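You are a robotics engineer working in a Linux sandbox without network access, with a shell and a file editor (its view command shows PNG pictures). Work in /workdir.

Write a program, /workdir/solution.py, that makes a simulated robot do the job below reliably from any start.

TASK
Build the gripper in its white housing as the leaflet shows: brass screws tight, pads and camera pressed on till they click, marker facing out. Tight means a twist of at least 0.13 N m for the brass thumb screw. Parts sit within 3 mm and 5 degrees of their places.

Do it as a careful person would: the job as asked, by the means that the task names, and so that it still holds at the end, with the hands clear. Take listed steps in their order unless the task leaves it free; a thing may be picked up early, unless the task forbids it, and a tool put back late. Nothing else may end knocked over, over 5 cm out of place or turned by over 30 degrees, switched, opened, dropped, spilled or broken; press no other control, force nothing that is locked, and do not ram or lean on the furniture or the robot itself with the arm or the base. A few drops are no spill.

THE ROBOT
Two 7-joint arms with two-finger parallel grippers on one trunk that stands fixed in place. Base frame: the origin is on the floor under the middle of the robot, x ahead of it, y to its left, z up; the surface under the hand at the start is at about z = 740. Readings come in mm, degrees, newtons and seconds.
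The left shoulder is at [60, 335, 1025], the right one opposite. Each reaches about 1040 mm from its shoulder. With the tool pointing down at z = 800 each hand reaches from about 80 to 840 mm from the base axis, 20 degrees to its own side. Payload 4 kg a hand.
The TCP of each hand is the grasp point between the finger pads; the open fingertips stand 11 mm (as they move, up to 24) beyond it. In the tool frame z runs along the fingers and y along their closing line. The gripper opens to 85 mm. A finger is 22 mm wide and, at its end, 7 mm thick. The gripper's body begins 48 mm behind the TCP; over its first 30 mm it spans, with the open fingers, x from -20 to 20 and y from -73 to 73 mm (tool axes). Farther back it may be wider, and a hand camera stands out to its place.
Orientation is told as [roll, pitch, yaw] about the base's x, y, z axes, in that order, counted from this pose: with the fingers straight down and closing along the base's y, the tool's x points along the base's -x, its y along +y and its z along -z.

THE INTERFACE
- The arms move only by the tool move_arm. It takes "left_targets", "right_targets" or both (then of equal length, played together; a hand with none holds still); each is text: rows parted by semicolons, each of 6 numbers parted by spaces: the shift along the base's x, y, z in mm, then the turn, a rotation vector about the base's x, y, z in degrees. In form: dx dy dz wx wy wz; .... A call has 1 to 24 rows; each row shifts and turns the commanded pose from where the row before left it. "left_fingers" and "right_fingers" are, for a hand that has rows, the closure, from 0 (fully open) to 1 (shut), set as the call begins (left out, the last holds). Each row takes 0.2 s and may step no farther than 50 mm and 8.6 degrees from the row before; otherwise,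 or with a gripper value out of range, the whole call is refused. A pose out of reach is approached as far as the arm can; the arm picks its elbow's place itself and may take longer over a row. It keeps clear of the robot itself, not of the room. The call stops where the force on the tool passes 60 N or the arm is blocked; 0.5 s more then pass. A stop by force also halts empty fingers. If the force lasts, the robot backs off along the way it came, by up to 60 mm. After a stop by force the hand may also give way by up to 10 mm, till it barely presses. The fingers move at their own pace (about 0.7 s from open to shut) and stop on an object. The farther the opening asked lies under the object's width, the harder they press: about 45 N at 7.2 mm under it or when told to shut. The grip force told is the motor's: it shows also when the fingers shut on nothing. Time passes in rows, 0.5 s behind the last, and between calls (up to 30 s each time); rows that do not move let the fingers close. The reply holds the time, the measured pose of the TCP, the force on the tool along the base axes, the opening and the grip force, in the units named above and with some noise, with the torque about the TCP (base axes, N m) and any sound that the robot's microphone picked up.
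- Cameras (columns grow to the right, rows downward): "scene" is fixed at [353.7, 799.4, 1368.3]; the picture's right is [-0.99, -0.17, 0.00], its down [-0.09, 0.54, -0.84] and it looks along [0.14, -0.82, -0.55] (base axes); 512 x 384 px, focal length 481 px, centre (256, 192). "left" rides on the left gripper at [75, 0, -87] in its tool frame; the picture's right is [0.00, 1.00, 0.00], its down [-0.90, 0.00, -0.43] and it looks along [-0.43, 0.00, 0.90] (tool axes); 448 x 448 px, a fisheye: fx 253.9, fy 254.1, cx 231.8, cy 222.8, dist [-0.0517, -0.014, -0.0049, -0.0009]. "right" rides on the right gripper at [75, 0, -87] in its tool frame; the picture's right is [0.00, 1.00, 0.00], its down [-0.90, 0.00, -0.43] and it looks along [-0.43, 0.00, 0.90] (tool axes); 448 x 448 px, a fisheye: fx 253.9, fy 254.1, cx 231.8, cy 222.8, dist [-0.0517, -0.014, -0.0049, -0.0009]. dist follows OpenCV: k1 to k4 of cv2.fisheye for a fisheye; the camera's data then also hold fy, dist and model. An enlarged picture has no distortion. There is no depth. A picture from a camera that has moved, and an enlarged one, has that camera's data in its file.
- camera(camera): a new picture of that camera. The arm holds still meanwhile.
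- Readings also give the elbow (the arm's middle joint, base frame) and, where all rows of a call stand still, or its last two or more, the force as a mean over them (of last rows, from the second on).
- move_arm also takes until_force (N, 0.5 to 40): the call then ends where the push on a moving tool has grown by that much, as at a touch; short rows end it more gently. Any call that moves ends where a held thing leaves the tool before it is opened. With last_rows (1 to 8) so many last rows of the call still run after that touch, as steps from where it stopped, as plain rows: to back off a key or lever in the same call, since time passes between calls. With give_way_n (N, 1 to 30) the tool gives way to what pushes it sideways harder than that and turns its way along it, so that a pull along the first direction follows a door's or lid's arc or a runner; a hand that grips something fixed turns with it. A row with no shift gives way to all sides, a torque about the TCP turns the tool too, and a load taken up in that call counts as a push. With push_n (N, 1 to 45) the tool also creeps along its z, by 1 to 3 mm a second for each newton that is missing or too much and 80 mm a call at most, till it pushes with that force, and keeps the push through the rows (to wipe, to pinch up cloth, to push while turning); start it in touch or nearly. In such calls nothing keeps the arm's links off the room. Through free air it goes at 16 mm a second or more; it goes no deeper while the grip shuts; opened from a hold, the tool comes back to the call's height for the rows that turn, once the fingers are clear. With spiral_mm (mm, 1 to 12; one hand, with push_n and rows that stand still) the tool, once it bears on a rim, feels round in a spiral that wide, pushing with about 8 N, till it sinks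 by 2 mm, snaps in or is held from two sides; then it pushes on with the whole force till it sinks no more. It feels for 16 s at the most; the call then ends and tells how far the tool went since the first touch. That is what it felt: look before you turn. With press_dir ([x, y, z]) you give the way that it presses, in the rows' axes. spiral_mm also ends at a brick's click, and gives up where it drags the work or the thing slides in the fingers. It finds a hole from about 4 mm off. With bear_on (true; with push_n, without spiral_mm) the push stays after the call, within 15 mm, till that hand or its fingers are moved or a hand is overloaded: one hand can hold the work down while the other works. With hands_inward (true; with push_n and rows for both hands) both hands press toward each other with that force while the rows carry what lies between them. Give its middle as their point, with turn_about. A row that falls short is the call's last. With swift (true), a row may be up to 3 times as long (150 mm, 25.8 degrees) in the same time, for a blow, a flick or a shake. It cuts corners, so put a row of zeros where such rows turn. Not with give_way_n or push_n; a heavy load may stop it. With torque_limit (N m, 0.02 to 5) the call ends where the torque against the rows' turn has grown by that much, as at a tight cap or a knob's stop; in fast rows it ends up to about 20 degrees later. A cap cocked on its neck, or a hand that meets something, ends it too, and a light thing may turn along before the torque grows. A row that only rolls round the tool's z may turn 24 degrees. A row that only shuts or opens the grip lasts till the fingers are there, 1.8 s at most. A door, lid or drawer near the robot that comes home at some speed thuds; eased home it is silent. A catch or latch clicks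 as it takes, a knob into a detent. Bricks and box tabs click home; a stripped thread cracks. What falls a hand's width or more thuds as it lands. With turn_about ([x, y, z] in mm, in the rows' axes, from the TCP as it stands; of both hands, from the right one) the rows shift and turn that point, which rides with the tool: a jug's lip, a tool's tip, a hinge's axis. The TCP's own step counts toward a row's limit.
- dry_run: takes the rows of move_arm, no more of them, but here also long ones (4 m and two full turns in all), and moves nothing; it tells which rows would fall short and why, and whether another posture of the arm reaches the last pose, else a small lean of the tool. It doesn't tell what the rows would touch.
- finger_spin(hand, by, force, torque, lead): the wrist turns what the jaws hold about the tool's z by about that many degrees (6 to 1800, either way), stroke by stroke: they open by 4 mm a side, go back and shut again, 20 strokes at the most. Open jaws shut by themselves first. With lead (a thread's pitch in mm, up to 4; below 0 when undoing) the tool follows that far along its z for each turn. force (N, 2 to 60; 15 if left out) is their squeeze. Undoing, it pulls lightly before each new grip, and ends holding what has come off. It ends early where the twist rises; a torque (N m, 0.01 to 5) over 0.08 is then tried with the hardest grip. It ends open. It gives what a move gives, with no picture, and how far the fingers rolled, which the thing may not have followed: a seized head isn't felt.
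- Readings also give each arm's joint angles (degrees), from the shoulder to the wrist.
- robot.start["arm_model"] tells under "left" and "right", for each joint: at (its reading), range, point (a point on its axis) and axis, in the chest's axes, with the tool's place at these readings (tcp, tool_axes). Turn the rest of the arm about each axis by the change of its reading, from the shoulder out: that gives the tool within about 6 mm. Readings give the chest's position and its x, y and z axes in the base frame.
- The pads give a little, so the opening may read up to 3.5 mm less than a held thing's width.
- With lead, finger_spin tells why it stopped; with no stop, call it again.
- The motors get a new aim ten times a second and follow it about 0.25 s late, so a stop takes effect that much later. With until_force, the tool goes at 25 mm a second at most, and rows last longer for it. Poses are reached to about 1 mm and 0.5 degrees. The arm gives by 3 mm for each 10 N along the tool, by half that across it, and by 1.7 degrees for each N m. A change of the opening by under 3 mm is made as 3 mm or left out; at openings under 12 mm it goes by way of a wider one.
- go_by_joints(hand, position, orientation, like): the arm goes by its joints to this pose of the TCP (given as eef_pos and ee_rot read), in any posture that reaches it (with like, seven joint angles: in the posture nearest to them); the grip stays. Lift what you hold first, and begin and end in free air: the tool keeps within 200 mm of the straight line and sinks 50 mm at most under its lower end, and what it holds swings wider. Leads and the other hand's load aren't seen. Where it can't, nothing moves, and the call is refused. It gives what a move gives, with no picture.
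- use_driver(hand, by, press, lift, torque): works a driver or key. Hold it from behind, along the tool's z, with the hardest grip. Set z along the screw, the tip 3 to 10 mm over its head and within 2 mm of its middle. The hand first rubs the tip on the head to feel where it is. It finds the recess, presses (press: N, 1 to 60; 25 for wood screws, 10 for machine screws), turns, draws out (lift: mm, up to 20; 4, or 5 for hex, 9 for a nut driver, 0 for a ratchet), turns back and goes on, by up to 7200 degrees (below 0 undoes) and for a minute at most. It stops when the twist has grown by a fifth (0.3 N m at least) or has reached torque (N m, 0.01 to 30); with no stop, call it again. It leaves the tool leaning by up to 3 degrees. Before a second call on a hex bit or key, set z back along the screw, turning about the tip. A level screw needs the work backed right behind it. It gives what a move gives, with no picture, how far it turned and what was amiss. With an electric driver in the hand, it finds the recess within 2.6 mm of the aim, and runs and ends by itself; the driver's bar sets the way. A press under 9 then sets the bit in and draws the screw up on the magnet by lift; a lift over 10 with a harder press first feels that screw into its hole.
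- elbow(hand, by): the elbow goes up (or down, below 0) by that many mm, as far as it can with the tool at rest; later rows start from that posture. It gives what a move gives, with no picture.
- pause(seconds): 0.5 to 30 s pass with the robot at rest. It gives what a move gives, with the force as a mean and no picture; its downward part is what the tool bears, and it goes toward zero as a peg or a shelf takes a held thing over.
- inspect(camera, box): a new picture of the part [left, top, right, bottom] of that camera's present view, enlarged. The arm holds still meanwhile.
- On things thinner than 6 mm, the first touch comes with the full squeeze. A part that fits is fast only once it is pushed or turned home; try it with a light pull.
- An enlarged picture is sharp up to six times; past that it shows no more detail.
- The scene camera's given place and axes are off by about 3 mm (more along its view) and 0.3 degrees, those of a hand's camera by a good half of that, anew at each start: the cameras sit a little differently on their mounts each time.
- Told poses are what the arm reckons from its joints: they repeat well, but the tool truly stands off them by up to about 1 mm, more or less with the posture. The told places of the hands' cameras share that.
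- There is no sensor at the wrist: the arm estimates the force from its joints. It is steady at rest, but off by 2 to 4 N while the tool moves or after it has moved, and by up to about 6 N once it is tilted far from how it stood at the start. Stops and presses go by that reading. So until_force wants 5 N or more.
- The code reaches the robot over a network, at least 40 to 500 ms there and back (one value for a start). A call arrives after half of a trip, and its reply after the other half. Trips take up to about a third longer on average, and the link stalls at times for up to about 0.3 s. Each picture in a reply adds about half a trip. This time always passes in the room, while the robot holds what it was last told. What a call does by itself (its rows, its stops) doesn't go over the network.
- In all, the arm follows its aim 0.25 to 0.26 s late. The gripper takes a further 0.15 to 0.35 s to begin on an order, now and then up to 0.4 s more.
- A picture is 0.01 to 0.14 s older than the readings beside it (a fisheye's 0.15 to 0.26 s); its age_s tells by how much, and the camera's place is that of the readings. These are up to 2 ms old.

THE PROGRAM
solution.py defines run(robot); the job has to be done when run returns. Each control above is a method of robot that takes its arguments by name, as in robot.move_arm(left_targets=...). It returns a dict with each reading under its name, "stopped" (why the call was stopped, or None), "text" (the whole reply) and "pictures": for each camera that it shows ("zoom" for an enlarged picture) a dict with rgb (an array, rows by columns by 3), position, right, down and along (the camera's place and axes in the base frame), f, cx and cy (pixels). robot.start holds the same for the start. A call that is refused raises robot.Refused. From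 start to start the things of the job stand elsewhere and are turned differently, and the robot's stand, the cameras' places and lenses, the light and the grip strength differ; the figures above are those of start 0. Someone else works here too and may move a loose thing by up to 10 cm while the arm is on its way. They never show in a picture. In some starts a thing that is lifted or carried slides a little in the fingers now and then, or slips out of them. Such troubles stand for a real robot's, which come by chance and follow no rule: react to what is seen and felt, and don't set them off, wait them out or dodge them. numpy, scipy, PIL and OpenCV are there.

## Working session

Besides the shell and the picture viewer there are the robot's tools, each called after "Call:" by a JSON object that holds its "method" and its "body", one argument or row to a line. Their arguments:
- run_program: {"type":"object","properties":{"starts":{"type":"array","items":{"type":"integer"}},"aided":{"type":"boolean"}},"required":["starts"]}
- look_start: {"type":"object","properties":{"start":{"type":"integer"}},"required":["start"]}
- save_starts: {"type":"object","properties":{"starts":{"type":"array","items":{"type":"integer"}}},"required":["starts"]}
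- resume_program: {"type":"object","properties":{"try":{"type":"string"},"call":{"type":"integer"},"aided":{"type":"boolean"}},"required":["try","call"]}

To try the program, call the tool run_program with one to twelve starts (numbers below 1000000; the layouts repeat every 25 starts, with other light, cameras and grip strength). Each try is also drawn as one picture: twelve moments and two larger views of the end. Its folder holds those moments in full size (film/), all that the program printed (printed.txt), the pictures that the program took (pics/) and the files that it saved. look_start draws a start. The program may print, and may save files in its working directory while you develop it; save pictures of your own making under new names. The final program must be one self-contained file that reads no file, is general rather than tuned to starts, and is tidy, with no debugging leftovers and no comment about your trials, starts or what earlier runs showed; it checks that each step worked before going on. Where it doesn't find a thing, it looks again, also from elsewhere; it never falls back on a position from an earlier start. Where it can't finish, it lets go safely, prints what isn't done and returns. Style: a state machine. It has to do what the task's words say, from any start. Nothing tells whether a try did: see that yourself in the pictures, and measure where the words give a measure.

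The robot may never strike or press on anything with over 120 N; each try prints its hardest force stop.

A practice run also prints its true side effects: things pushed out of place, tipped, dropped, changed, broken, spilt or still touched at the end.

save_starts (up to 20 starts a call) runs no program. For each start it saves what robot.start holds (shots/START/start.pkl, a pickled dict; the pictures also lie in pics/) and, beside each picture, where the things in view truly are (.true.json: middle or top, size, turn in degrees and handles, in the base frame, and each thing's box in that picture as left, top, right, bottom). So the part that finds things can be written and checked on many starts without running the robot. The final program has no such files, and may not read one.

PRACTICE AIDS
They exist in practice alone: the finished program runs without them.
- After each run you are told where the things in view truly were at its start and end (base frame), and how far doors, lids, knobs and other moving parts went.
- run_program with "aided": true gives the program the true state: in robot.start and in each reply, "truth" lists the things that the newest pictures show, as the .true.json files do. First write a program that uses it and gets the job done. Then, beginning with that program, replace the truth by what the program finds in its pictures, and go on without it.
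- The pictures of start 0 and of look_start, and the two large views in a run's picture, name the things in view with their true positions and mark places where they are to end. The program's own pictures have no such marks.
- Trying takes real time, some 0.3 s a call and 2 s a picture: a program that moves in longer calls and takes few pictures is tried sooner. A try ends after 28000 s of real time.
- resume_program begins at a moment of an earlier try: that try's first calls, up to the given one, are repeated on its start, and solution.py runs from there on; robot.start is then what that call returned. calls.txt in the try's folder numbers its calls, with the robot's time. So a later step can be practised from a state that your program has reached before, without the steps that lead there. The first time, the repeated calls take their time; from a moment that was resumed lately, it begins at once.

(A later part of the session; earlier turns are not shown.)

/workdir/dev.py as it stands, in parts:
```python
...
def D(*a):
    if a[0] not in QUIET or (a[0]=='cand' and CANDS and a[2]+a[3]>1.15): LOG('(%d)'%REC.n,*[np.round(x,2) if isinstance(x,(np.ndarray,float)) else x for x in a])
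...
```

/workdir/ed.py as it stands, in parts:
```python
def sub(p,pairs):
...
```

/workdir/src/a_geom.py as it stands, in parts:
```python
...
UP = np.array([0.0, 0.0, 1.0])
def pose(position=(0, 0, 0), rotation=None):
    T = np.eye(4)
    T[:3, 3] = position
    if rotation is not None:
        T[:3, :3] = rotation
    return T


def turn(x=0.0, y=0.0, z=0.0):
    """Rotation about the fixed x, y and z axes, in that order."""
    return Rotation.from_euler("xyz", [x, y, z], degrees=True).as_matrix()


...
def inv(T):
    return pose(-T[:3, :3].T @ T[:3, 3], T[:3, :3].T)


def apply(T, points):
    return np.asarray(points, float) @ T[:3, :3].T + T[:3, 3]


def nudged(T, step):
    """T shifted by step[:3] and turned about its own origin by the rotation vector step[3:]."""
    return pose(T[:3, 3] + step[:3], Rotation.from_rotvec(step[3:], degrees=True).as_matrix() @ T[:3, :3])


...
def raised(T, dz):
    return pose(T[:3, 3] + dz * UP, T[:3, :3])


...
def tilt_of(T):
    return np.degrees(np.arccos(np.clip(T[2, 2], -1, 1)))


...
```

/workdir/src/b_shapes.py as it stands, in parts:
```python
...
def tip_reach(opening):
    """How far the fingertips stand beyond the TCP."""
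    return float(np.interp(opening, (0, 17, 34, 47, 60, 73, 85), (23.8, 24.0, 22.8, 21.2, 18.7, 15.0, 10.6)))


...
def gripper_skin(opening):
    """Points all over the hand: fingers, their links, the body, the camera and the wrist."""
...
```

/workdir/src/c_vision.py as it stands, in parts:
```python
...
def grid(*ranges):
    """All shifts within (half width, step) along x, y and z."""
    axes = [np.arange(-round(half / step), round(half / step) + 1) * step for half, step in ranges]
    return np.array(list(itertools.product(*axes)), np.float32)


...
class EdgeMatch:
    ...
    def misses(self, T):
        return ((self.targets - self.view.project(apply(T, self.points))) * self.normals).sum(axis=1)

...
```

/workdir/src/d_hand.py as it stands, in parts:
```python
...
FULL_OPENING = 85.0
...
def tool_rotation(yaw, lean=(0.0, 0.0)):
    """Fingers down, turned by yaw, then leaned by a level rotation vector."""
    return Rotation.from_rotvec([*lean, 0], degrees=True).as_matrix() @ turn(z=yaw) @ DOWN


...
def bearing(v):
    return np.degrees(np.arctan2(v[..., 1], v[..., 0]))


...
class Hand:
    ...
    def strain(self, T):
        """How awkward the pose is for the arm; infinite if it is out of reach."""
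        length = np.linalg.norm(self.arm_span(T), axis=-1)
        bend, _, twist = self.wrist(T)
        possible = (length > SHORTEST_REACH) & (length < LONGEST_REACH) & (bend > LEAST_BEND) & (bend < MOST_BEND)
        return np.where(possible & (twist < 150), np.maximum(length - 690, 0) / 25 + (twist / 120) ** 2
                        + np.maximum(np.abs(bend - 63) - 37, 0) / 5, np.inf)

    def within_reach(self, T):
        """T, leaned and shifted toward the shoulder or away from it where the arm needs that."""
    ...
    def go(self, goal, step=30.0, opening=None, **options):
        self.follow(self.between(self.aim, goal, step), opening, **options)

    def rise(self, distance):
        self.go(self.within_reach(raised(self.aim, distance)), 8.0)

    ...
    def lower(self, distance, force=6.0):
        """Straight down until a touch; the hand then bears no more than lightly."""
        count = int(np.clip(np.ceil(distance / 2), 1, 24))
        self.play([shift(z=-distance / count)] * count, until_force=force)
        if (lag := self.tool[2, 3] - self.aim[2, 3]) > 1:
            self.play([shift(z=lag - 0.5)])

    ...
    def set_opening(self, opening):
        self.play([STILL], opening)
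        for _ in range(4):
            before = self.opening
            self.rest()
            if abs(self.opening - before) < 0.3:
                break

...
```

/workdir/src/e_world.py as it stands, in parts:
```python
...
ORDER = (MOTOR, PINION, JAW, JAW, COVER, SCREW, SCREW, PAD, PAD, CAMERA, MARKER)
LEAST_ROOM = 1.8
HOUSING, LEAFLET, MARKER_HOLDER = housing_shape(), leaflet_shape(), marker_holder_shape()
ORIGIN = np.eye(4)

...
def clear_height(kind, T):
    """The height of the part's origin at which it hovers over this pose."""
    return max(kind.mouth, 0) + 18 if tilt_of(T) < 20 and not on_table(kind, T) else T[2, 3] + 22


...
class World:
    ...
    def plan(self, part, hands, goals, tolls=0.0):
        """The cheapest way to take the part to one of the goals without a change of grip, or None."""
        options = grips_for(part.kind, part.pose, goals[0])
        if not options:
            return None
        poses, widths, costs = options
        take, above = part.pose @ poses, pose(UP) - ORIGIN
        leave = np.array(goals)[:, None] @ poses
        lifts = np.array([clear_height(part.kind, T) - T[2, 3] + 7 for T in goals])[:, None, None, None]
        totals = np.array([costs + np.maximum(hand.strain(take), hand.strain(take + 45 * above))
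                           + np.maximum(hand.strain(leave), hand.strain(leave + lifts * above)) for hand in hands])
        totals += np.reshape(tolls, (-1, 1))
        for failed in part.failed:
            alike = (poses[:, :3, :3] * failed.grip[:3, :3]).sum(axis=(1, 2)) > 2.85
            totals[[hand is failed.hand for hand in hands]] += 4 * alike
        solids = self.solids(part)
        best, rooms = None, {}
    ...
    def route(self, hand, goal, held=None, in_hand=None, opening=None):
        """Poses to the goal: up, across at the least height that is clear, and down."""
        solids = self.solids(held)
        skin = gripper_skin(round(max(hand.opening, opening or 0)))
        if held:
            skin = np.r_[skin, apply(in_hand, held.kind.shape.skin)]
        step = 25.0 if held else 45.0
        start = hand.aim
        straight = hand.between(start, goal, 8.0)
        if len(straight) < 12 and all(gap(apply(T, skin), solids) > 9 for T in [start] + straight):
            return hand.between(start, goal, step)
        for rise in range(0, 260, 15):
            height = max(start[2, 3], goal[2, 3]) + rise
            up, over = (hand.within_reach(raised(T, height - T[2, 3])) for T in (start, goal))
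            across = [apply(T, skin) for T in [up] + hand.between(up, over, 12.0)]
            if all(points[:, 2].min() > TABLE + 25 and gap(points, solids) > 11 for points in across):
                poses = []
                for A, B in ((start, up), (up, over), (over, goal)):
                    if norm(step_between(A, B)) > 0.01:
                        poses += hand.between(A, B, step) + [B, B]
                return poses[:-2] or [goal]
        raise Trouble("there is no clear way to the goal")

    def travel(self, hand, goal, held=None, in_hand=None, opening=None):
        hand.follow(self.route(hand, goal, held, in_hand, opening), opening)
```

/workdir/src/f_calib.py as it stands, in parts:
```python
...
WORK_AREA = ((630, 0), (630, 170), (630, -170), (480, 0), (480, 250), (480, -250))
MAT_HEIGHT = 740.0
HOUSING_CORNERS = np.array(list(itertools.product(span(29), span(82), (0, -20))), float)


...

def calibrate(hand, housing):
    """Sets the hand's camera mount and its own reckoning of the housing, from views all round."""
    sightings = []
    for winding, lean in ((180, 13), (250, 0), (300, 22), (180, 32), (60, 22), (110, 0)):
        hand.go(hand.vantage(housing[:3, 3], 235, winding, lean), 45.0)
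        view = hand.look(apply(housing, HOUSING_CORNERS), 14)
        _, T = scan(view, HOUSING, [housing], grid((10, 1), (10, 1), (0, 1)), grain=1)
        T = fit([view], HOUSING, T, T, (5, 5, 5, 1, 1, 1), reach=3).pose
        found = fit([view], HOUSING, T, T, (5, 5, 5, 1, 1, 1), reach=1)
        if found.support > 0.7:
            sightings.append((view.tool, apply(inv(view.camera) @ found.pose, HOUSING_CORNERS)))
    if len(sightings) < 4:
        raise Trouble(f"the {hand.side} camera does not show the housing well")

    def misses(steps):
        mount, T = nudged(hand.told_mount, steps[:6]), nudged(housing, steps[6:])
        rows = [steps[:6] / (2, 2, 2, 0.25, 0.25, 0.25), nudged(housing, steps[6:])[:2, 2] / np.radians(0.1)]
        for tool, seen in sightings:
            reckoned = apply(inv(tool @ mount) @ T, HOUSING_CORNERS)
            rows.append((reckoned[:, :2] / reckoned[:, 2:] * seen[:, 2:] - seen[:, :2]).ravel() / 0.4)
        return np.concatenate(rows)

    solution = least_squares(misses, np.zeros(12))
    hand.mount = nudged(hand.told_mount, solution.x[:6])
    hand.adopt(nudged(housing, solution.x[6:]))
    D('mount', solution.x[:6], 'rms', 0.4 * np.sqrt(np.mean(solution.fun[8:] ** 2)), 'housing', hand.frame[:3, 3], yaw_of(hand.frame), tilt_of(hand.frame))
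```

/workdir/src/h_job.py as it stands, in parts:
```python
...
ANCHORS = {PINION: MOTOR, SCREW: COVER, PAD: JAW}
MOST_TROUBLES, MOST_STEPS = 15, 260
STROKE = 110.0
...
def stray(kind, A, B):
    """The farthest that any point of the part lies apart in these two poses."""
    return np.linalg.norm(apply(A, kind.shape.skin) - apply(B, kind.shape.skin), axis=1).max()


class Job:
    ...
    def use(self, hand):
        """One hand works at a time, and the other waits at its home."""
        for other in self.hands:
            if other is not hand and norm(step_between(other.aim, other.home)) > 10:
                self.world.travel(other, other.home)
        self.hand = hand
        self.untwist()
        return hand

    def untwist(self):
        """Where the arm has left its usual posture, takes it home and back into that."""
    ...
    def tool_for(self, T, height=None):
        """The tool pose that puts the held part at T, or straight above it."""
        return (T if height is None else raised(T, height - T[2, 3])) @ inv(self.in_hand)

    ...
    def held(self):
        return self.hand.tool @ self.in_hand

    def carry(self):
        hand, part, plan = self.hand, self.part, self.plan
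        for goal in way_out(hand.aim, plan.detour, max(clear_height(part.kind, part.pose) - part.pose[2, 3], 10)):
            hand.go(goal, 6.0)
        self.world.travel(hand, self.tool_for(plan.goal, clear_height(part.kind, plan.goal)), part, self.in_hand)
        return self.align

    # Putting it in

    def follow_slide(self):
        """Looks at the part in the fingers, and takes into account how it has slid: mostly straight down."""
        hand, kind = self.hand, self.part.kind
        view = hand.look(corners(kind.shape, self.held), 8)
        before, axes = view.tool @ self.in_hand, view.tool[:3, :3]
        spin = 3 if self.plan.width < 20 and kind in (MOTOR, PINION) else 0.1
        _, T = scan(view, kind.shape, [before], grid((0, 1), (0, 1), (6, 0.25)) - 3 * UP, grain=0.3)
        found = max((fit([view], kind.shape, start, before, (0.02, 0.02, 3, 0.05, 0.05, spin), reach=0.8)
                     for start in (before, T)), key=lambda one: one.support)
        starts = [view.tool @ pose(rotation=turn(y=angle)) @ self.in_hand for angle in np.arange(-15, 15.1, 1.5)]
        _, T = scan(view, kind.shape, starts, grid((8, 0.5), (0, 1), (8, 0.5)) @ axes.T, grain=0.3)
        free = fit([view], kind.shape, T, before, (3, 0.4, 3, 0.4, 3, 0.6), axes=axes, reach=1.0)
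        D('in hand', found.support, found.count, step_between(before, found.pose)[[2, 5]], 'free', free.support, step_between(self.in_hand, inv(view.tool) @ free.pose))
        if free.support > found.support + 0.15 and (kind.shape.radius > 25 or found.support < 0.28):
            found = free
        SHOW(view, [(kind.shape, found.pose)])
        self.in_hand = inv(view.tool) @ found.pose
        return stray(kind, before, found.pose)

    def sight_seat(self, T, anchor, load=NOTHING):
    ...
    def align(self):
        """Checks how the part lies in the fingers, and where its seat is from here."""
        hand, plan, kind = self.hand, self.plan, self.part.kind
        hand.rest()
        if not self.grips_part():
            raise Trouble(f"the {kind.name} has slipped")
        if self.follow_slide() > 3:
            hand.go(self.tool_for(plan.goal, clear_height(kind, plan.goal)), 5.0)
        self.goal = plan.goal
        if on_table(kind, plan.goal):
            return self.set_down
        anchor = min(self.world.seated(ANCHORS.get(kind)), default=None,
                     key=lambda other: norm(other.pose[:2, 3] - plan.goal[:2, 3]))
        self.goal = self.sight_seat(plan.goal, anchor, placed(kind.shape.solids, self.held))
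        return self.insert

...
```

```bash
cd /workdir && cat dev.py mk.sh final.py ed.py t3.py x2.py
```

```text
# ======================= DEV HARNESS =======================
import pickle as _pk, time as _time, os as _os, io as _io
class Stop(BaseException): pass
class Recorder:
    def __init__(s,robot,base=0,replay=None):
        s._r=robot; s.Refused=getattr(robot,'Refused',Exception); s.log=[]; s.base=base; s.replay=replay
        s.start=replay[0] if replay else robot.start
    @property
    def n(s): return s.base+len(s.log)
    def __getattr__(s,name):
        def f(**k):
            if s.replay:
                i=s.n-s.replay[2]
                if i>=len(s.replay[1]): raise Stop()
                nm,kk,r=s.replay[1][i]
                if nm!=name: print(f'replay diverged at call {s.n+1}: {nm} vs {name}'); raise Stop()
            else:
                if _time.time()-T0>WATCHDOG: print('WATCHDOG'); raise Stop()
                r=getattr(s._r,name)(**k)
            s.log.append((name,k,r))
            if 'truth' in r: s.truth=r['truth']
            if VERBOSE and name not in('inspect','pause','go_by_joints'):
                tail=[l for l in r['text'].split('\n') if not l.startswith(('left_','right_','chest','clock','left joints','right joints'))]
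                h='left' if ('left_targets' in k or k.get('hand')=='left') else 'right'
                t=' | '.join(tail).replace('the force on the tool changed by as much as was asked; the commanded pose now lies on the row\'s line, as far along as the tool got','touch')
                if (tail and not t.endswith('touch')) or name!='move_arm': LOG('   [%d]'%s.n,name[:6],{a:b for a,b in k.items() if 'targets' not in a},r.get(h+'_eef_pos'),r.get(h+'_force'),r.get(h+'_opening'),t[:330])
            return r
        return f
T0=_time.time(); WATCHDOG=1700; VERBOSE=True; CANDS=False; REC=None; RESUME=None; SNAPS={}; QUIET=('cand','STATE')
def D(*a):
    if a[0] not in QUIET or (a[0]=='cand' and CANDS and a[2]+a[3]>1.15): LOG('(%d)'%REC.n,*[np.round(x,2) if isinstance(x,(np.ndarray,float)) else x for x in a])
_print=print; TO_SCREEN=False
def LOG(*a):
    if TO_SCREEN or REC.replay: _print(*a)
    else:
        with open('log.txt','a') as f: _print(*a,file=f)
def print(*a):
    _print('(%d)'%REC.n,*a)
    if not(TO_SCREEN or REC.replay): LOG('(%d) !!'%REC.n,*a)
def SHOW(view,things,others=None,n=None):
    im=cv2.resize(view.rgb,None,fx=2,fy=2,interpolation=cv2.INTER_CUBIC)
    for shape,T in things:
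        pts,_=view.edges(shape,T,NOTHING if others is None else others)
        for u,v in view.project(apply(T,pts))*2+0.5: cv2.circle(im,(int(u*8),int(v*8)),14,(255,0,255),-1,cv2.LINE_AA,3)
    _os.makedirs('ov',exist_ok=True); cv2.imwrite('ov/%03d.jpg'%(n or REC.n),im[...,::-1])
def HOOK(job): pass
def SHOW_WORLD(job,views=()):
    for i,v in enumerate(views): SHOW(v,[(p.kind.shape,p.pose) for p in job.world.parts if not p.seated],None,REC.n-3*(len(views)-1-i))
    try: P=truth_parts(job.hands[0].frame)
    except Exception: P=[]
    o=[]
    for p in job.world.parts:
        if p.seated: continue
        d=min([norm(q.pose[:2,3]-p.pose[:2,3]) for q in P if q.kind is p.kind],default=-1)
        o.append('%s %.0f,%.0f%s%s'%(p.kind.name[:3],p.pose[0,3],p.pose[1,3],' (off %.0f)'%d if d>3 else '',' tilt %.0f'%tilt_of(p.pose) if tilt_of(p.pose)>1 else ''))
    D('world',' | '.join(o),'missing',[k.name for k in job.world.missing()])
np.set_printoptions(precision=2,suppress=True,linewidth=170)
def _named(): return {k:v for k,v in globals().items() if isinstance(v,(Kind,Shape)) and k.isupper()}
def _dump(job):
    ids={id(v):k for k,v in _named().items()}; ids[id(REC)]='REC'
    class P(_pk.Pickler):
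        def persistent_id(s,o):
            if isinstance(o,type) and globals().get(o.__name__) is o: return o.__name__
            return ids.get(id(o))
    b=_io.BytesIO(); P(b).dump({k:v for k,v in job.__dict__.items() if k!='prepare'}); return b.getvalue()
def _load(b):
    class U(_pk.Unpickler):
        def persistent_load(s,k): return globals()[k]
    return U(_io.BytesIO(b)).load()
def ON_STATE(job,state):
    SNAPS.setdefault(REC.n,[]).append((state.__name__,_dump(job)))
    D('STATE',state.__name__,job.part.kind.name if job.part else '')
def run(robot,replay=None):
    global REC
    t=_time.time(); c=_time.process_time()
    REC=Recorder(robot,RESUME[1] if RESUME else 0,replay)
    try:
        if RESUME:
            snaps=_pk.load(open(f'/workdir/runs/{RESUME[0]}/snaps.pkl','rb'))[RESUME[1]]
            name,b=[s for s in snaps if len(RESUME)<3 or s[0]==RESUME[2]][0]
            job=Job.__new__(Job); job.__dict__.update(FRESH()); job.__dict__.update(_load(b)); job.robot=REC; job.prepare=getattr(job,name); job.run()
        else: Job(REC).run()
    except Stop: print('STOP')
    finally:
        if not replay:
            _pk.dump((REC.start,REC.log,REC.base),open('rec.pkl','wb')); _pk.dump(SNAPS,open('snaps.pkl','wb'))
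        print('real %.0f s, cpu %.0f s'%(_time.time()-t,_time.process_time()-c))
def FRESH(): return {'given_up':False}
#!/bin/bash
# dev build: mk.sh [extra.py]
cd /workdir; cat src/[a-h]_*.py src/t_truth.py dev.py $1 > solution.py; python3 -m py_compile solution.py
"""Builds the finished solution.py from src, without the practice hooks."""
import glob,re,subprocess
head=open('/workdir/src/head.txt').read()
parts=[open(f).read().strip('\n') for f in sorted(glob.glob('/workdir/src/[a-h]_*.py'))]
text=head+'\n\n\n'.join(parts)+'\n'
text=''.join(l for l in text.splitlines(True) if not re.match(r'\s*(D|SHOW|SHOW_WORLD|ON_STATE|HOOK)\(',l))
open('/workdir/solution.py','w').write(text)
compile(text,'solution.py','exec'); print(len(text.splitlines()),'lines; longest',max(map(len,text.splitlines())))
def sub(p,pairs):
    p=p if '.' in p else [f'/workdir/src/{f}' for f in __import__('os').listdir('/workdir/src') if f.startswith(p+'_')][0]
    s=open(p).read()
    for a,b in pairs:
        if isinstance(a,tuple):
            assert s.count(a[0])==1,(p,a[0],s.count(a[0])); i=s.index(a[0]); j=s.index(a[1],i+1) if a[1] else len(s); s=s[:i]+b+s[j:]
        else:
            assert s.count(a)==1,(p,a,s.count(a)); s=s.replace(a,b)
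    open(p,'w').write(s)
from off import *
import cv2,time
from truth import truth
g=load_prog('a_geom','b_shapes','c_vision','d_hand','e_world','f_calib','g_search','t_truth'); globals().update({k:v for k,v in g.items() if k[0]!='_'})
wrap=lambda a,p:(a+p/2)%p-p/2
np.set_printoptions(precision=2,suppress=True,linewidth=170)
for s in map(int,sys.argv[1:]):
    t0=time.time(); L=[]; g['D']=lambda *a:L.append(a)
    vs=views(g,'010_start%d'%s)[1:]
    c=[t['centre'] for t in truth(s) if t['name']=='cover screw holder'][0]; H=flat(c[0]+30,c[1]+180,818.5)
    for v in vs: v.tool=inv(H)@v.tool; v.camera=inv(H)@v.camera; v.fingers=placed(v.fingers,inv(H))
    P=truth_parts(H,s); w=World()
    for v in vs: w.mat.add(v)
    w.fixtures[LEAFLET]=find_leaflet(w.mat); t1=time.time()
    find_parts(w,vs,as_laid_out)
    def ok(kind,xy,yaw): return any(p.kind is kind and norm(p.pose[:2,3]-xy)<6 and (kind.period in(0,30) or abs(wrap(yaw_of(p.pose)-yaw,kind.period))<8) for p in P)
    K={k.name:k for k in ORDER}
    print(s,'leaflet %.2f'%L[0][1],'found',len(w.parts),'right',sum(ok(p.kind,p.pose[:2,3],yaw_of(p.pose)) for p in w.parts),'%.0f+%.0f s'%(t1-t0,time.time()-t1),end=' ')
    o=[]
    for k in K.values():
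        C=[a for a in L[1:] if a[1]==k.name]
        good=[a for a in C if ok(k,a[4][:2],a[6])]; bad=[a for a in C if not ok(k,a[4][:2],a[6]) and a[7]]
        gv=[max([a[2] for a in good if norm(a[4][:2]-p.pose[:2,3])<6],default=0) for p in P if p.kind is k]
        o.append('%s %.2f/%.2f'%(k.name[:3],min(gv),bad[0][2] if bad else 0))
    print(' '.join(o),flush=True)
    start,_=rec('010_start%d'%s); hands=[Hand(Fake(start),h) for h in('left','right')]
    for h in hands: h.adopt(H)
    out=[]; t0=time.time()
    for k in ORDER:
        part=w.loose(k)[0]; seats=w.free_seats(k); p=w.plan(part,hands,seats); r=''
        if not p:
            p=w.plan_relay(part,hands); r='RELAY%s%s'%(p.hand.side[0],p.goal[:2,3]); part.pose=p.goal; p=w.plan(part,hands,seats)
        out.append('%s %s%s%d%s(%.0f)'%(k.name[:3],r,p.hand.side[0].upper(),round(180-tilt_of(p.grip)),'d%d'%p.detour if p.detour else '',p.cost)); part.pose=p.goal; part.seated=True
    print('   ',' '.join(out),'%.0fs'%(time.time()-t0),flush=True)
RESUME=('029_start11',468,'examine'); CANDS=False; SEED=3; LEAN=(45,60); MAXT=10; WATCHDOG=1700
DROPS={'camera':1,'marker plate':1}
Hand.twisted=False
_rng=np.random.default_rng(SEED)
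_carry=Job.carry
def carry(job):
    part,hand=job.part,job.hand
    if DROPS.get(part.kind.name) and upright(part.kind,part.pose) and not on_table(part.kind,job.plan.goal):
        DROPS[part.kind.name]-=1
        for goal in way_out(hand.aim,job.plan.detour,65): hand.go(goal,8.0)
        skin=np.r_[gripper_skin(round(hand.opening+25 if hand.opening<60 else 85)),apply(job.in_hand,part.kind.shape.skin)]; solids=job.world.solids(part)
        for _ in range(200):
            a=_rng.uniform(0,2*np.pi); T=nudged(hand.aim,np.r_[0,0,0,_rng.uniform(*LEAN)*np.array([np.cos(a),np.sin(a),0])*(0.3 if part.kind is COVER else 1)])
            if np.isfinite(hand.strain(T)) and gap(apply(T,skin),solids)>12 and apply(T,skin)[:,2].min()>TABLE+25: hand.go(T); break
        hand.play([shift(z=6)]*4,min(hand.opening+25,85)); hand.set_opening(0)
        LOG('TEST DROP',part.kind.name)
        raise Trouble('test: let go')
    return _carry(job)
Job.carry=carry
_ex=Job.examine
def examine(job):
    k=job.part.kind; s=_ex(job)
    LOG('   truth',[(t['centre'],t.get('yaw'),t.get('tilt')) for t in REC.truth if t['name'].endswith(k.name)],'mine',[(np.round(apply(job.hand.frame,p.middle)),round(tilt_of(p.pose))) for p in job.world.loose(k)])
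    return s
Job.examine=examine
_ch=Job.choose
def choose(job):
    if job.troubles>MAXT: raise Stop()
    return _ch(job)
Job.choose=choose
```

```bash
cd /workdir && cp -r src src_before_A && cat > e1.py <<'EOF'
from ed import sub
sub('f',[
('''def calibrate(hand, housing):
    """Sets the hand's camera mount and its own reckoning of the housing, from views all round."""
''','''def touch_housing(hand, housing):
    """Where the arm reckons its fingertips to be when they rest on the near end of the housing's top."""
    spot = apply(housing, (0, hand.sign * 64, 0))
    outward = bearing(spot - hand.shoulder)
    rotations = [tool_rotation(outward + 180, turn(z=outward)[:2, 1] * -lean) for lean in range(0, 36, 5)]
    poses = np.array([pose(spot + 10 * UP - tip_reach(0) * rotation[:, 2], rotation) for rotation in rotations])
    above, touches = poses[np.isfinite(hand.strain(poses)).argmax()], []
    hand.go(hand.within_reach(raised(above, 35)), 45.0)
    hand.set_opening(0)
    for _ in range(2):
        hand.go(above, 5.0)
        hand.lower(16)
        touches.extend(apply(hand.tool, gripper_skin(0)))
        D('touch', 180 - tilt_of(above), apply(inv(housing) @ hand.tool, gripper_skin(0))[:, 2].min())
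    hand.rise(60)
    hand.set_opening(FULL_OPENING)
    return min(touches, key=lambda point: point[2])


def calibrate(hand, housing):
    """Sets the hand's camera mount and its own reckoning of the housing, from views all round and a touch."""
'''),
(('    def misses(steps):','    hand.mount = nudged'),'''    def misses(steps, touches):
        mount, T = nudged(hand.told_mount, steps[:6]), nudged(housing, steps[6:])
        rows = [steps[:6] / (2, 2, 2, 0.25, 0.25, 0.25), T[:2, 2] / np.radians(0.1)]
        for tool, seen in sightings:
            reckoned = apply(inv(tool @ mount) @ T, HOUSING_CORNERS)
            rows.append((reckoned[:, :2] / reckoned[:, 2:] * seen[:, 2:] - seen[:, :2]).ravel() / 0.4)
        return np.concatenate(rows + [[(apply(inv(T), touch)[2] - TOUCH_GAP) / 0.2 for touch in touches]])

    solution = least_squares(misses, np.zeros(12), args=([],))
    D('by sight', solution.x[:6], nudged(housing, solution.x[6:])[:3, 3])
    touch = touch_housing(hand, nudged(housing, solution.x[6:]))
    if abs(apply(inv(nudged(housing, solution.x[6:])), touch)[2]) < 4.5:
        solution = least_squares(misses, solution.x, args=([touch],))
'''),
("MAT_HEIGHT = 740.0\n","MAT_HEIGHT = 740.0\nTOUCH_GAP = 0.3     # the fingertips' pads meet a surface this much before their outline does\n"),
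])
sub('e',[
("LEAST_ROOM = 1.8\n","LEAST_ROOM = 1.8\nSAG = 12.0      # how far a part may slide down in the fingers on its way\n"),
("- T[2, 3] + 7 for T in goals]","- T[2, 3] + SAG for T in goals]"),
("            skin = np.r_[skin, apply(in_hand, held.kind.shape.skin)]\n",
 "            load = apply(in_hand, held.kind.shape.skin)\n            skin = np.r_[skin, load, load + SAG * UP]\n"),
])
sub('h',[
('''        self.world.travel(hand, self.tool_for(plan.goal, clear_height(part.kind, plan.goal)), part, self.in_hand)
        return self.align

    # Putting it in
''','''        return self.bring

    def bring(self):
        """Takes the held part to above its goal, with room under it in case it slides."""
        height = clear_height(self.part.kind, self.plan.goal) + SAG
        self.world.travel(self.hand, self.tool_for(self.plan.goal, height), self.part, self.in_hand)
        return self.align

    # Putting it in
'''),
('''            self.untwist()
            self.world.travel(hand, self.tool_for(plan.goal, clear_height(part.kind, plan.goal)), part, self.in_hand)
            return self.align
''','''            self.untwist()
            return self.bring
'''),
("grid((0, 1), (0, 1), (6, 0.25)) - 3 * UP","grid((0, 1), (0, 1), (9, 0.25)) - 6 * UP"),
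("grid((8, 0.5), (0, 1), (8, 0.5)) @ axes.T","(grid((8, 0.5), (0, 1), (10, 0.5)) + 4 * UP) @ axes.T"),
("        return stray(kind, before, found.pose)\n",""),
('''        if self.follow_slide() > 3:
            hand.go(self.tool_for(plan.goal, clear_height(kind, plan.goal)), 5.0)
''','''        self.follow_slide()
        hand.go(self.tool_for(plan.goal, clear_height(kind, plan.goal)), 5.0)
'''),
("MOST_TROUBLES, MOST_STEPS = 15, 260","MOST_TROUBLES, MOST_STEPS = 15, 300"),
])
EOF
python3 e1.py && sed -i 's/WATCHDOG=1700; VERBOSE/WATCHDOG=5000; VERBOSE/' dev.py && ./mk.sh x.py && (timeout 550 python3 t3.py 0 1 2 3 4 5 > t3a.txt 2>&1 & timeout 550 python3 t3.py 6 7 8 9 10 > t3b.txt 2>&1; wait; cat t3a.txt t3b.txt)
```

```text
0 leaflet 1.00 found 11 right 11 8+107 s mot 0.82/0.53 pin 0.74/0.00 jaw 0.91/0.57 cov 0.96/0.00 scr 0.78/0.50 pad 0.87/0.00 cam 0.93/0.53 mar 0.83/0.70
    mot R7(3) pin L0(0) jaw L0(0) jaw L4(1) cov R0(1) scr L14d12(10) scr R0(0) pad R10(7) pad L0(0) cam L4(1) mar R0(0) 13s
1 leaflet 1.00 found 11 right 11 5+119 s mot 0.97/0.52 pin 0.85/0.00 jaw 0.92/0.55 cov 0.83/0.00 scr 0.87/0.48 pad 0.95/0.00 cam 0.90/0.49 mar 0.91/0.72
    mot L0(1) pin L0(0) jaw L0(0) jaw R0(0) cov R0(1) scr R7(2) scr L0(0) pad L0(0) pad L0(0) cam R4(1) mar R0(0) 2s
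2 leaflet 1.00 found 11 right 11 7+113 s mot 0.84/0.50 pin 0.77/0.00 jaw 0.92/0.50 cov 0.95/0.00 scr 0.92/0.51 pad 0.96/0.00 cam 0.97/0.51 mar 0.83/0.67
    mot L0(1) pin L0(0) jaw R4(1) jaw L0(1) cov R0(1) scr L4(1) scr R0(0) pad R0(0) pad R0(0) cam R0(1) mar R0(0) 3s
3 leaflet 1.00 found 11 right 11 8+131 s mot 0.93/0.50 pin 0.86/0.00 jaw 0.93/0.57 cov 0.95/0.00 scr 0.94/0.46 pad 0.94/0.00 cam 0.99/0.57 mar 0.90/0.66
    mot L4(2) pin L7(2) jaw L7(3) jaw L10d-12(5) cov R0(1) scr L0(0) scr R0(0) pad R0(0) pad L0(0) cam L4(1) mar R0(0) 4s
6 leaflet 1.00 found 11 right 11 6+96 s mot 0.92/0.48 pin 0.86/0.00 jaw 0.97/0.59 cov 0.89/0.00 scr 0.93/0.47 pad 0.98/0.00 cam 0.99/0.57 mar 0.98/0.69
    mot L0(1) pin R0(0) jaw R0(0) jaw L10(8) cov R0(1) scr R4(1) scr R10(3) pad R0(0) pad L21d-12(13) cam L0(0) mar L0(0) 6s
7 leaflet 1.00 found 11 right 11 8+120 s mot 0.91/0.51 pin 0.89/0.00 jaw 0.97/0.58 cov 0.96/0.00 scr 0.86/0.51 pad 0.84/0.00 cam 1.01/0.54 mar 0.94/0.69
    mot L0(1) pin R4(1) jaw L0(1) jaw R0(2) cov R0(1) scr R0(0) scr R0(0) pad L0(0) pad R0(0) cam L4(1) mar L10(3) 3s
8 leaflet 1.00 found 11 right 11 8+92 s mot 0.93/0.54 pin 0.88/0.00 jaw 0.95/0.50 cov 0.97/0.00 scr 0.96/0.54 pad 0.97/0.00 cam 0.96/0.54 mar 0.97/0.70
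    mot R0(1) pin L0(0) jaw L0(0) jaw L10(3) cov R0(1) scr R0(0) scr L4(1) pad R4(9) pad L0(0) cam L0(0) mar R0(0) 3s
9 leaflet 0.96 found 11 right 11 7+120 s mot 0.89/0.50 pin 0.90/0.00 jaw 0.93/0.56 cov 0.80/0.00 scr 0.91/0.53 pad 0.88/0.00 cam 0.92/0.56 mar 0.95/0.69
    mot L0(1) pin L4(2) jaw L4(1) jaw L0(0) cov R0(1) scr R0(0) scr L0(0) pad L0(1) pad R0(0) cam R7(4) mar L0(0) 5s
```

```bash
cd /workdir && ls runs | tr '\n' ' ' && nproc && uptime && cat x.py | wc -c && grep -c touch_housing solution.py
```

```text
002_start0 003_start0 004_start0 005_start0 006_start0 007_start0 008_start0 009_start0 009_start1 010_start0 010_start1 010_start10 010_start11 010_start2 010_start3 010_start4 010_start5 010_start6 010_start7 010_start8 010_start9 011_start7 012_start7 013_start7 014_start7 015_start7 016_start7 017_start7 018_start7 019_start7 020_start7 021_start0 021_start1 022_start2 023_start3 023_start4 023_start5 023_start6 023_start7 023_start8 024_start11 024_start2 025_start2 026_start2 027_start11 028_start11 029_start11 030_start11 031_start32 031_start34 031_start35 2
 19:59:13 up 13:58,  0 users,  load average: 1.93, 1.97, 1.39
1
2
```

Call:
{"method": "run_program", "body": {
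  "starts": [57,25,28,31]
}}

```text
start 57: the program ran to its end; ended at 351 s after 165 calls; force stops 0; side effects: none; picture: runs/032_start57/film.png
truly, at the start (base frame, mm): gripper motor middle [691.0, 102.0, 764.0], turned 80.0 degrees; brass pinion middle [708.0, -61.0, 750.0], turned 146.0 degrees; toothed jaw middle [559.0, 191.0, 773.0], turned 171.0 degrees; toothed jaw middle [479.0, 161.0, 773.0], turned 106.0 degrees; gripper cover middle [679.0, -194.0, 754.0], turned -83.0 degrees; marker plate middle [535.0, 4.0, 774.0], turned -93.0 degrees; finger pad middle [462.0, -26.0, 751.0], turned 65.0 degrees; finger pad middle [388.0, -66.0, 751.0], turned 65.0 degrees; brass thumb screw middle [480.0, -275.0, 753.0], turned 178.0 degrees; brass thumb screw middle [415.0, -272.0, 753.0], turned -13.0 degrees; wrist camera middle [673.0, 194.0, 753.0], turned 69.0 degrees; cover screw holder middle [585.0, -200.0, 747.0], turned -90.0 degrees; cover rest middle [679.0, -194.0, 746.0], turned -83.0 degrees; marker plate holder middle [535.0, 4.0, 747.0], turned -93.0 degrees; white home button middle [505.0, 355.0, 747.0], turned -90.0 degrees; black grip button middle [505.0, 415.0, 747.0], turned -90.0 degrees
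truly, at the end (base frame, mm): gripper motor middle [615.0, -20.0, 800.0], turned 0.0 degrees; brass pinion middle [722.0, -139.0, 752.0], turned -144.0 degrees; toothed jaw middle [559.0, 191.0, 773.0], turned 171.0 degrees; toothed jaw middle [479.0, 161.0, 773.0], turned 106.0 degrees; gripper cover middle [679.0, -194.0, 754.0], turned -83.0 degrees; marker plate middle [535.0, 4.0, 774.0], turned -93.0 degrees; finger pad middle [462.0, -26.0, 751.0], turned 65.0 degrees; finger pad middle [388.0, -66.0, 751.0], turned 65.0 degrees; brass thumb screw middle [480.0, -275.0, 753.0], turned 178.0 degrees; brass thumb screw middle [415.0, -272.0, 753.0], turned -13.0 degrees; wrist camera middle [673.0, 194.0, 753.0], turned 69.0 degrees; black ring light middle [470.0, -487.0, 747.0], turned -90.0 degrees; blue camera body middle [367.0, -610.0, 761.0], turned -80.0 degrees; green run button middle [505.0, 475.0, 747.0], turned -90.0 degrees; black grip button middle [505.0, 415.0, 747.0], turned -90.0 degrees; white home button middle [505.0, 355.0, 747.0], turned -90.0 degrees
(139) the right hand stopped: stopped in row 8 (right hand): the held thing left the tool; the commanded pose is now the measured one
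(159) there is no way to take the pinion to its place
(159) not done: pinion, jaw, jaw, cover, screw, screw, pad, pad, camera, marker plate
(165) real 587 s, cpu 214 s

start 25: the program ran to its end; ended at 1214 s after 622 calls; force stops 0; side effects: none; picture: runs/032_start25/film.png
truly, at the start (base frame, mm): gripper motor middle [714.0, 12.0, 764.0], turned -60.0 degrees; brass pinion middle [494.0, 233.0, 750.0], turned -41.0 degrees; toothed jaw middle [624.0, 140.0, 773.0], turned -140.0 degrees; toothed jaw middle [375.0, 55.0, 773.0], turned 6.0 degrees; gripper cover middle [699.0, -199.0, 754.0], turned -88.0 degrees; marker plate middle [510.0, 63.0, 774.0], turned -101.0 degrees; finger pad middle [424.0, -153.0, 751.0], turned 45.0 degrees; finger pad middle [693.0, -52.0, 751.0], turned -46.0 degrees; brass thumb screw middle [472.0, -20.0, 753.0], turned 54.0 degrees; brass thumb screw middle [633.0, 70.0, 753.0], turned -56.0 degrees; wrist camera middle [526.0, 306.0, 753.0], turned -108.0 degrees; cover screw holder middle [585.0, -200.0, 747.0], turned -90.0 degrees; cover rest middle [699.0, -199.0, 746.0], turned -88.0 degrees; marker plate holder middle [510.0, 63.0, 747.0], turned -101.0 degrees; white home button middle [505.0, 355.0, 747.0], turned -90.0 degrees; black grip button middle [505.0, 415.0, 747.0], turned -90.0 degrees
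truly, at the end (base frame, mm): gripper motor middle [615.0, -20.0, 800.0], turned 0.0 degrees; brass pinion middle [615.0, -20.0, 818.0], turned -89.0 degrees; toothed jaw middle [623.0, -28.0, 841.0], turned -90.0 degrees; toothed jaw middle [607.0, -12.0, 841.0], turned 89.0 degrees; gripper cover middle [615.0, -20.0, 821.0], turned -90.0 degrees; marker plate middle [579.0, -20.0, 814.0], turned -90.0 degrees; finger pad middle [616.0, 15.0, 867.0], turned 89.0 degrees; finger pad middle [614.0, -55.0, 867.0], turned 89.0 degrees; brass thumb screw middle [615.0, 52.0, 826.0], turned 13.0 degrees; brass thumb screw middle [615.0, -92.0, 826.0], turned 8.0 degrees; wrist camera middle [659.0, -20.0, 819.0], turned -90.0 degrees; marker plate holder middle [510.0, 63.0, 747.0], turned -101.0 degrees; cover screw holder middle [585.0, -200.0, 747.0], turned -90.0 degrees; green run button middle [505.0, 475.0, 747.0], turned -90.0 degrees; black grip button middle [505.0, 415.0, 747.0], turned -90.0 degrees; white home button middle [505.0, 355.0, 747.0], turned -90.0 degrees
(135) the pinion has been moved
(571) the marker's print is on its other face
(579) the marker's print is on its other face
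(622) real 1276 s, cpu 210 s

start 28: the program ran to its end; ended at 1312 s after 674 calls; force stops 0; side effects: none; picture: runs/032_start28/film.png
truly, at the start (base frame, mm): gripper motor middle [562.0, 122.0, 764.0], turned -36.0 degrees; brass pinion middle [736.0, 61.0, 750.0], turned 138.0 degrees; toothed jaw middle [631.0, 135.0, 773.0], turned -168.0 degrees; toothed jaw middle [718.0, -19.0, 773.0], turned 72.0 degrees; gripper cover middle [691.0, -189.0, 754.0], turned -71.0 degrees; marker plate middle [479.0, 132.0, 774.0], turned -89.0 degrees; finger pad middle [391.0, -199.0, 751.0], turned 44.0 degrees; finger pad middle [541.0, -175.0, 751.0], turned -81.0 degrees; brass thumb screw middle [550.0, 220.0, 753.0], turned -83.0 degrees; brass thumb screw middle [526.0, 5.0, 753.0], turned -112.0 degrees; wrist camera middle [735.0, 146.0, 753.0], turned -136.0 degrees; marker plate holder middle [479.0, 132.0, 747.0], turned -89.0 degrees; cover screw holder middle [585.0, -150.0, 747.0], turned -90.0 degrees; white home button middle [505.0, 405.0, 747.0], turned -90.0 degrees; cover rest middle [691.0, -189.0, 746.0], turned -71.0 degrees
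truly, at the end (base frame, mm): gripper motor middle [615.0, 30.0, 800.0], turned -90.0 degrees; brass pinion middle [615.0, 30.0, 818.0], turned 151.0 degrees; toothed jaw middle [624.0, 21.0, 841.0], turned -90.0 degrees; toothed jaw middle [607.0, 38.0, 841.0], turned 90.0 degrees; gripper cover middle [615.0, 31.0, 821.0], turned 90.0 degrees; marker plate middle [579.0, 30.0, 814.0], turned -90.0 degrees; finger pad middle [615.0, 65.0, 867.0], turned 90.0 degrees; finger pad middle [615.0, -6.0, 867.0], turned -89.0 degrees; brass thumb screw middle [615.0, 102.0, 826.0], turned -148.0 degrees; brass thumb screw middle [615.0, -42.0, 826.0], turned -95.0 degrees; wrist camera middle [659.0, 30.0, 819.0], turned -90.0 degrees; marker plate holder middle [479.0, 132.0, 747.0], turned -89.0 degrees; blue camera body middle [367.0, -560.0, 761.0], turned -80.0 degrees; black ring light middle [470.0, -437.0, 747.0], turned -90.0 degrees; camera lens middle [365.0, -633.0, 758.0], turned -90.0 degrees; cover screw holder middle [585.0, -150.0, 747.0], turned -90.0 degrees
(425) the left hand stopped: stopped in row 16 (left hand): the held thing left the tool; the commanded pose is now the measured one
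(591) the right hand can't reach its goal
(594) the right hand can't reach its goal
(597) the right hand can't reach its goal
(600) the right hand can't reach its goal
(603) the right hand can't reach its goal
(606) the right hand can't reach its goal
(609) the right hand can't reach its goal
(612) the right hand can't reach its goal
(615) the right hand can't reach its goal
(618) the right hand can't reach its goal
(674) real 1401 s, cpu 268 s

start 31: the program ran to its end; ended at 1117 s after 586 calls; force stops 0; side effects: none; picture: runs/032_start31/film.png
truly, at the start (base frame, mm): gripper motor middle [467.0, -121.0, 764.0], turned 50.0 degrees; brass pinion middle [505.0, -33.0, 750.0], turned 96.0 degrees; toothed jaw middle [393.0, 62.0, 773.0], turned -85.0 degrees; toothed jaw middle [712.0, 152.0, 773.0], turned -120.0 degrees; gripper cover middle [679.0, -165.0, 754.0], turned -95.0 degrees; marker plate middle [504.0, 79.0, 774.0], turned -81.0 degrees; finger pad middle [624.0, 130.0, 751.0], turned 142.0 degrees; finger pad middle [475.0, -235.0, 751.0], turned 22.0 degrees; brass thumb screw middle [757.0, -49.0, 753.0], turned 74.0 degrees; brass thumb screw middle [749.0, -201.0, 753.0], turned 104.0 degrees; wrist camera middle [698.0, 242.0, 753.0], turned 112.0 degrees; cover screw holder middle [585.0, -150.0, 747.0], turned -90.0 degrees; marker plate holder middle [504.0, 79.0, 747.0], turned -81.0 degrees; cover rest middle [679.0, -165.0, 746.0], turned -95.0 degrees; white home button middle [505.0, 405.0, 747.0], turned -90.0 degrees
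truly, at the end (base frame, mm): gripper motor middle [615.0, 30.0, 800.0], turned 90.0 degrees; brass pinion middle [615.0, 30.0, 818.0], turned 90.0 degrees; toothed jaw middle [606.0, 39.0, 841.0], turned 90.0 degrees; toothed jaw middle [624.0, 21.0, 841.0], turned -90.0 degrees; gripper cover middle [615.0, 30.0, 821.0], turned -90.0 degrees; marker plate middle [578.0, 30.0, 814.0], turned -90.0 degrees; finger pad middle [615.0, 66.0, 867.0], turned -90.0 degrees; finger pad middle [615.0, -6.0, 867.0], turned 90.0 degrees; brass thumb screw middle [615.0, 102.0, 826.0], turned 97.0 degrees; brass thumb screw middle [615.0, -42.0, 826.0], turned 112.0 degrees; wrist camera middle [659.0, 30.0, 819.0], turned 90.0 degrees; marker plate holder middle [504.0, 79.0, 747.0], turned -81.0 degrees; blue camera body middle [367.0, -560.0, 761.0], turned -80.0 degrees; black ring light middle [469.0, -437.0, 747.0], turned -90.0 degrees; camera lens middle [365.0, -633.0, 758.0], turned -90.0 degrees; cover screw holder middle [585.0, -150.0, 747.0], turned -90.0 degrees
(103) the motor is not where it was
(586) real 1188 s, cpu 194 s
```

```bash
cd /workdir && for s in 57 25 28 31; do echo == $s; grep -E "by sight|touch |mount|screw down|touched" runs/032_start$s/log.txt | cut -c1-170; done; echo; tail -32 runs/032_start57/log.txt | cut -c1-260
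```

```text
== 57
(23) by sight [-0.44 -1.17  1.41  0.1   0.13  0.11] [615.08 -19.85 818.63]
(28) touch 0.0 0.2
(30) touch 0.0 0.1
(33) mount [-0.42 -1.17  1.51  0.11  0.13  0.11] rms 0.17 housing [615.1  -19.85 818.53] -0.19 0.12
(52) by sight [-0.96  0.07  0.61 -0.09 -0.12  0.08] [615.12 -20.25 819.03]
(57) touch 0.0 -0.02
(59) touch 0.0 0.18
(62) mount [-0.94  0.08  0.77 -0.09 -0.12  0.09] rms 0.18 housing [615.16 -20.26 818.87] -0.26 0.14
== 25
(23) by sight [ 0.9   0.08 -1.72  0.11 -0.12 -0.  ] [614.55 -20.21 817.32]
(28) touch 0.0 0.97
(30) touch 0.0 1.03
(33) mount [ 0.85  0.07 -2.14  0.1  -0.11  0.02] rms 0.21 housing [614.46 -20.23 817.75] -0.01 0.15
(52) by sight [ 2.04 -2.77  0.74 -0.16  0.05  0.03] [615.14 -20.06 817.94]
(57) touch 0.0 0.69
(59) touch 0.0 0.6
(62) mount [ 2.02 -2.77  0.56 -0.16  0.05  0.02] rms 0.18 housing [615.1  -20.04 818.12] -0.07 0.13
(349) screw down -4.61
(436) screw down -4.89
(469) touched 1.66
(512) touched 1.85
(554) touched 2.39
== 28
(23) by sight [ 1.   -0.64 -1.36  0.   -0.03  0.1 ] [615.04  30.54 818.23]
(28) touch 0.0 0.48
(30) touch 0.0 0.57
(33) mount [ 0.98 -0.64 -1.46  0.   -0.03  0.11] rms 0.15 housing [615.01  30.53 818.34] -0.07 0.11
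(52) by sight [-0.19  0.18  1.67 -0.15 -0.03 -0.01] [614.91  29.93 818.29]
(57) touch 0.0 0.32
(59) touch 0.0 0.21
(62) mount [-0.18  0.18  1.72 -0.15 -0.03 -0.  ] rms 0.19 housing [614.92  29.93 818.25] -0.04 0.14
(320) screw down -4.97
(413) screw down -4.92
(477) touched 1.16
(540) touched 1.64
(579) touched 2.73
== 31
(23) by sight [-0.94 -0.36 -0.34  0.06 -0.01 -0.22] [614.35  30.4  818.3 ]
(28) touch 0.0 0.74
(30) touch 0.0 0.66
(33) mount [-0.97 -0.36 -0.56  0.06 -0.01 -0.2 ] rms 0.25 housing [614.3   30.38 818.53] 0.68 0.14
(52) by sight [-1.35 -1.22 -1.51  0.17 -0.18  0.01] [614.97  29.97 818.8 ]
(57) touch 0.0 0.03
(59) touch 0.0 -0.07
(62) mount [-1.32 -1.22 -1.28  0.17 -0.18  0.02] rms 0.18 housing [615.02  29.96 818.57] -0.13 0.09
(339) screw down -5.36
(423) screw down -5.28
(455) touched 1.61
(498) touched 1.06
(537) touched 2.48

(23) by sight [-0.44 -1.17  1.41  0.1   0.13  0.11] [615.08 -19.85 818.63]
(28) touch 0.0 0.2
(30) touch 0.0 0.1
(33) mount [-0.42 -1.17  1.51  0.11  0.13  0.11] rms 0.17 housing [615.1  -19.85 818.53] -0.19 0.12
(52) by sight [-0.96  0.07  0.61 -0.09 -0.12  0.08] [615.12 -20.25 819.03]
(57) touch 0.0 -0.02
(59) touch 0.0 0.18
(62) mount [-0.94  0.08  0.77 -0.09 -0.12  0.09] rms 0.18 housing [615.16 -20.26 818.87] -0.26 0.14
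(100) leaflet 1.0 [184.   48.  -78.5] -1.0
(100) world mot 75,122 | pin 93,-41 | jaw -82,224 | jaw -136,208 | cov 65,-173 | scr -200,-253 | scr -134,-256 | pad -154,-7 | pad -227,-47 | cam 58,214 | mar -80,24 missing []
(100) plan motor left 0.82 0.0 [  0.    0.  -42.5] 0.0 lean 0.0
(103) sight 0.92 0.47 150 [ 0.54 -0.04 -0.04  0.01 -0.01  0.8 ]
(106) sight 1.11 0.58 128 [-0.08  0.18 -0.29  0.01  0.04 -0.04]
(110) gripped 7.9 32.7 0.72 89 [-0.75  0.23 -0.28 -0.18  0.76 -0.19]
(114) in hand 0.72 89 [-0.05  0.26] free 0.79 [-0.07 -0.02  0.43  0.1   0.31 -0.27]
(117) anchor 0.68 161 [-0.2   0.11 -0.04]
(120) lowered [ 0.34  0.19 -0.44 -0.07  0.03 -0.02] [-1.2 -1.2  0.1]
(126) sight 1.08 0.56 124 [ 0.36  0.14  0.15 -0.01 -0.01  0.13]
(126) plan pinion right 0.82 0.0 [  0.    0.  -10.5] 30.0 lean 3.5
(130) sight 1.07 0.98 120 [-0.41 -0.49 -0.18  0.01 -0.    4.5 ]
(133) sight 0.93 0.98 105 [-0.26  0.15 -0.12  0.01  0.    0.02]
(137) gripped 15.8 33.2 0.95 57 [-0.12 -0.07 -0.19  0.07 -0.26  0.12]
   [139] move_a {} [674.8, -47.3, 892.8] [0.2, 0.1, 0.0] 0.0 heard: thud | stopped in row 8 (right hand): the held thing left the tool; the commanded pose is now the measured one
(139) !! the right hand stopped: stopped in row 8 (right hand): the held thing left the tool; the commanded pose is now the measured one
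(147) world jaw -82,224 | jaw -136,208 | cov 65,-173 | scr -200,-253 | scr -134,-256 | pad -154,-7 | pad -227,-47 | cam 58,214 | mar -80,24 | pin 104,-127 (off 87) tilt 119 missing []
(159) world jaw -82,224 | jaw -136,208 | cov 65,-173 | scr -200,-253 | scr -134,-256 | pad -154,-7 | pad -227,-47 | cam 58,214 | mar -80,24 | pin 108,-128 (off 88) tilt 119 missing []
(159) !! there is no way to take the pinion to its place
(159) !! not done: pinion, jaw, jaw, cover, screw, screw, pad, pad, camera, marker plate
(165) !! real 587 s, cpu 214 s
```

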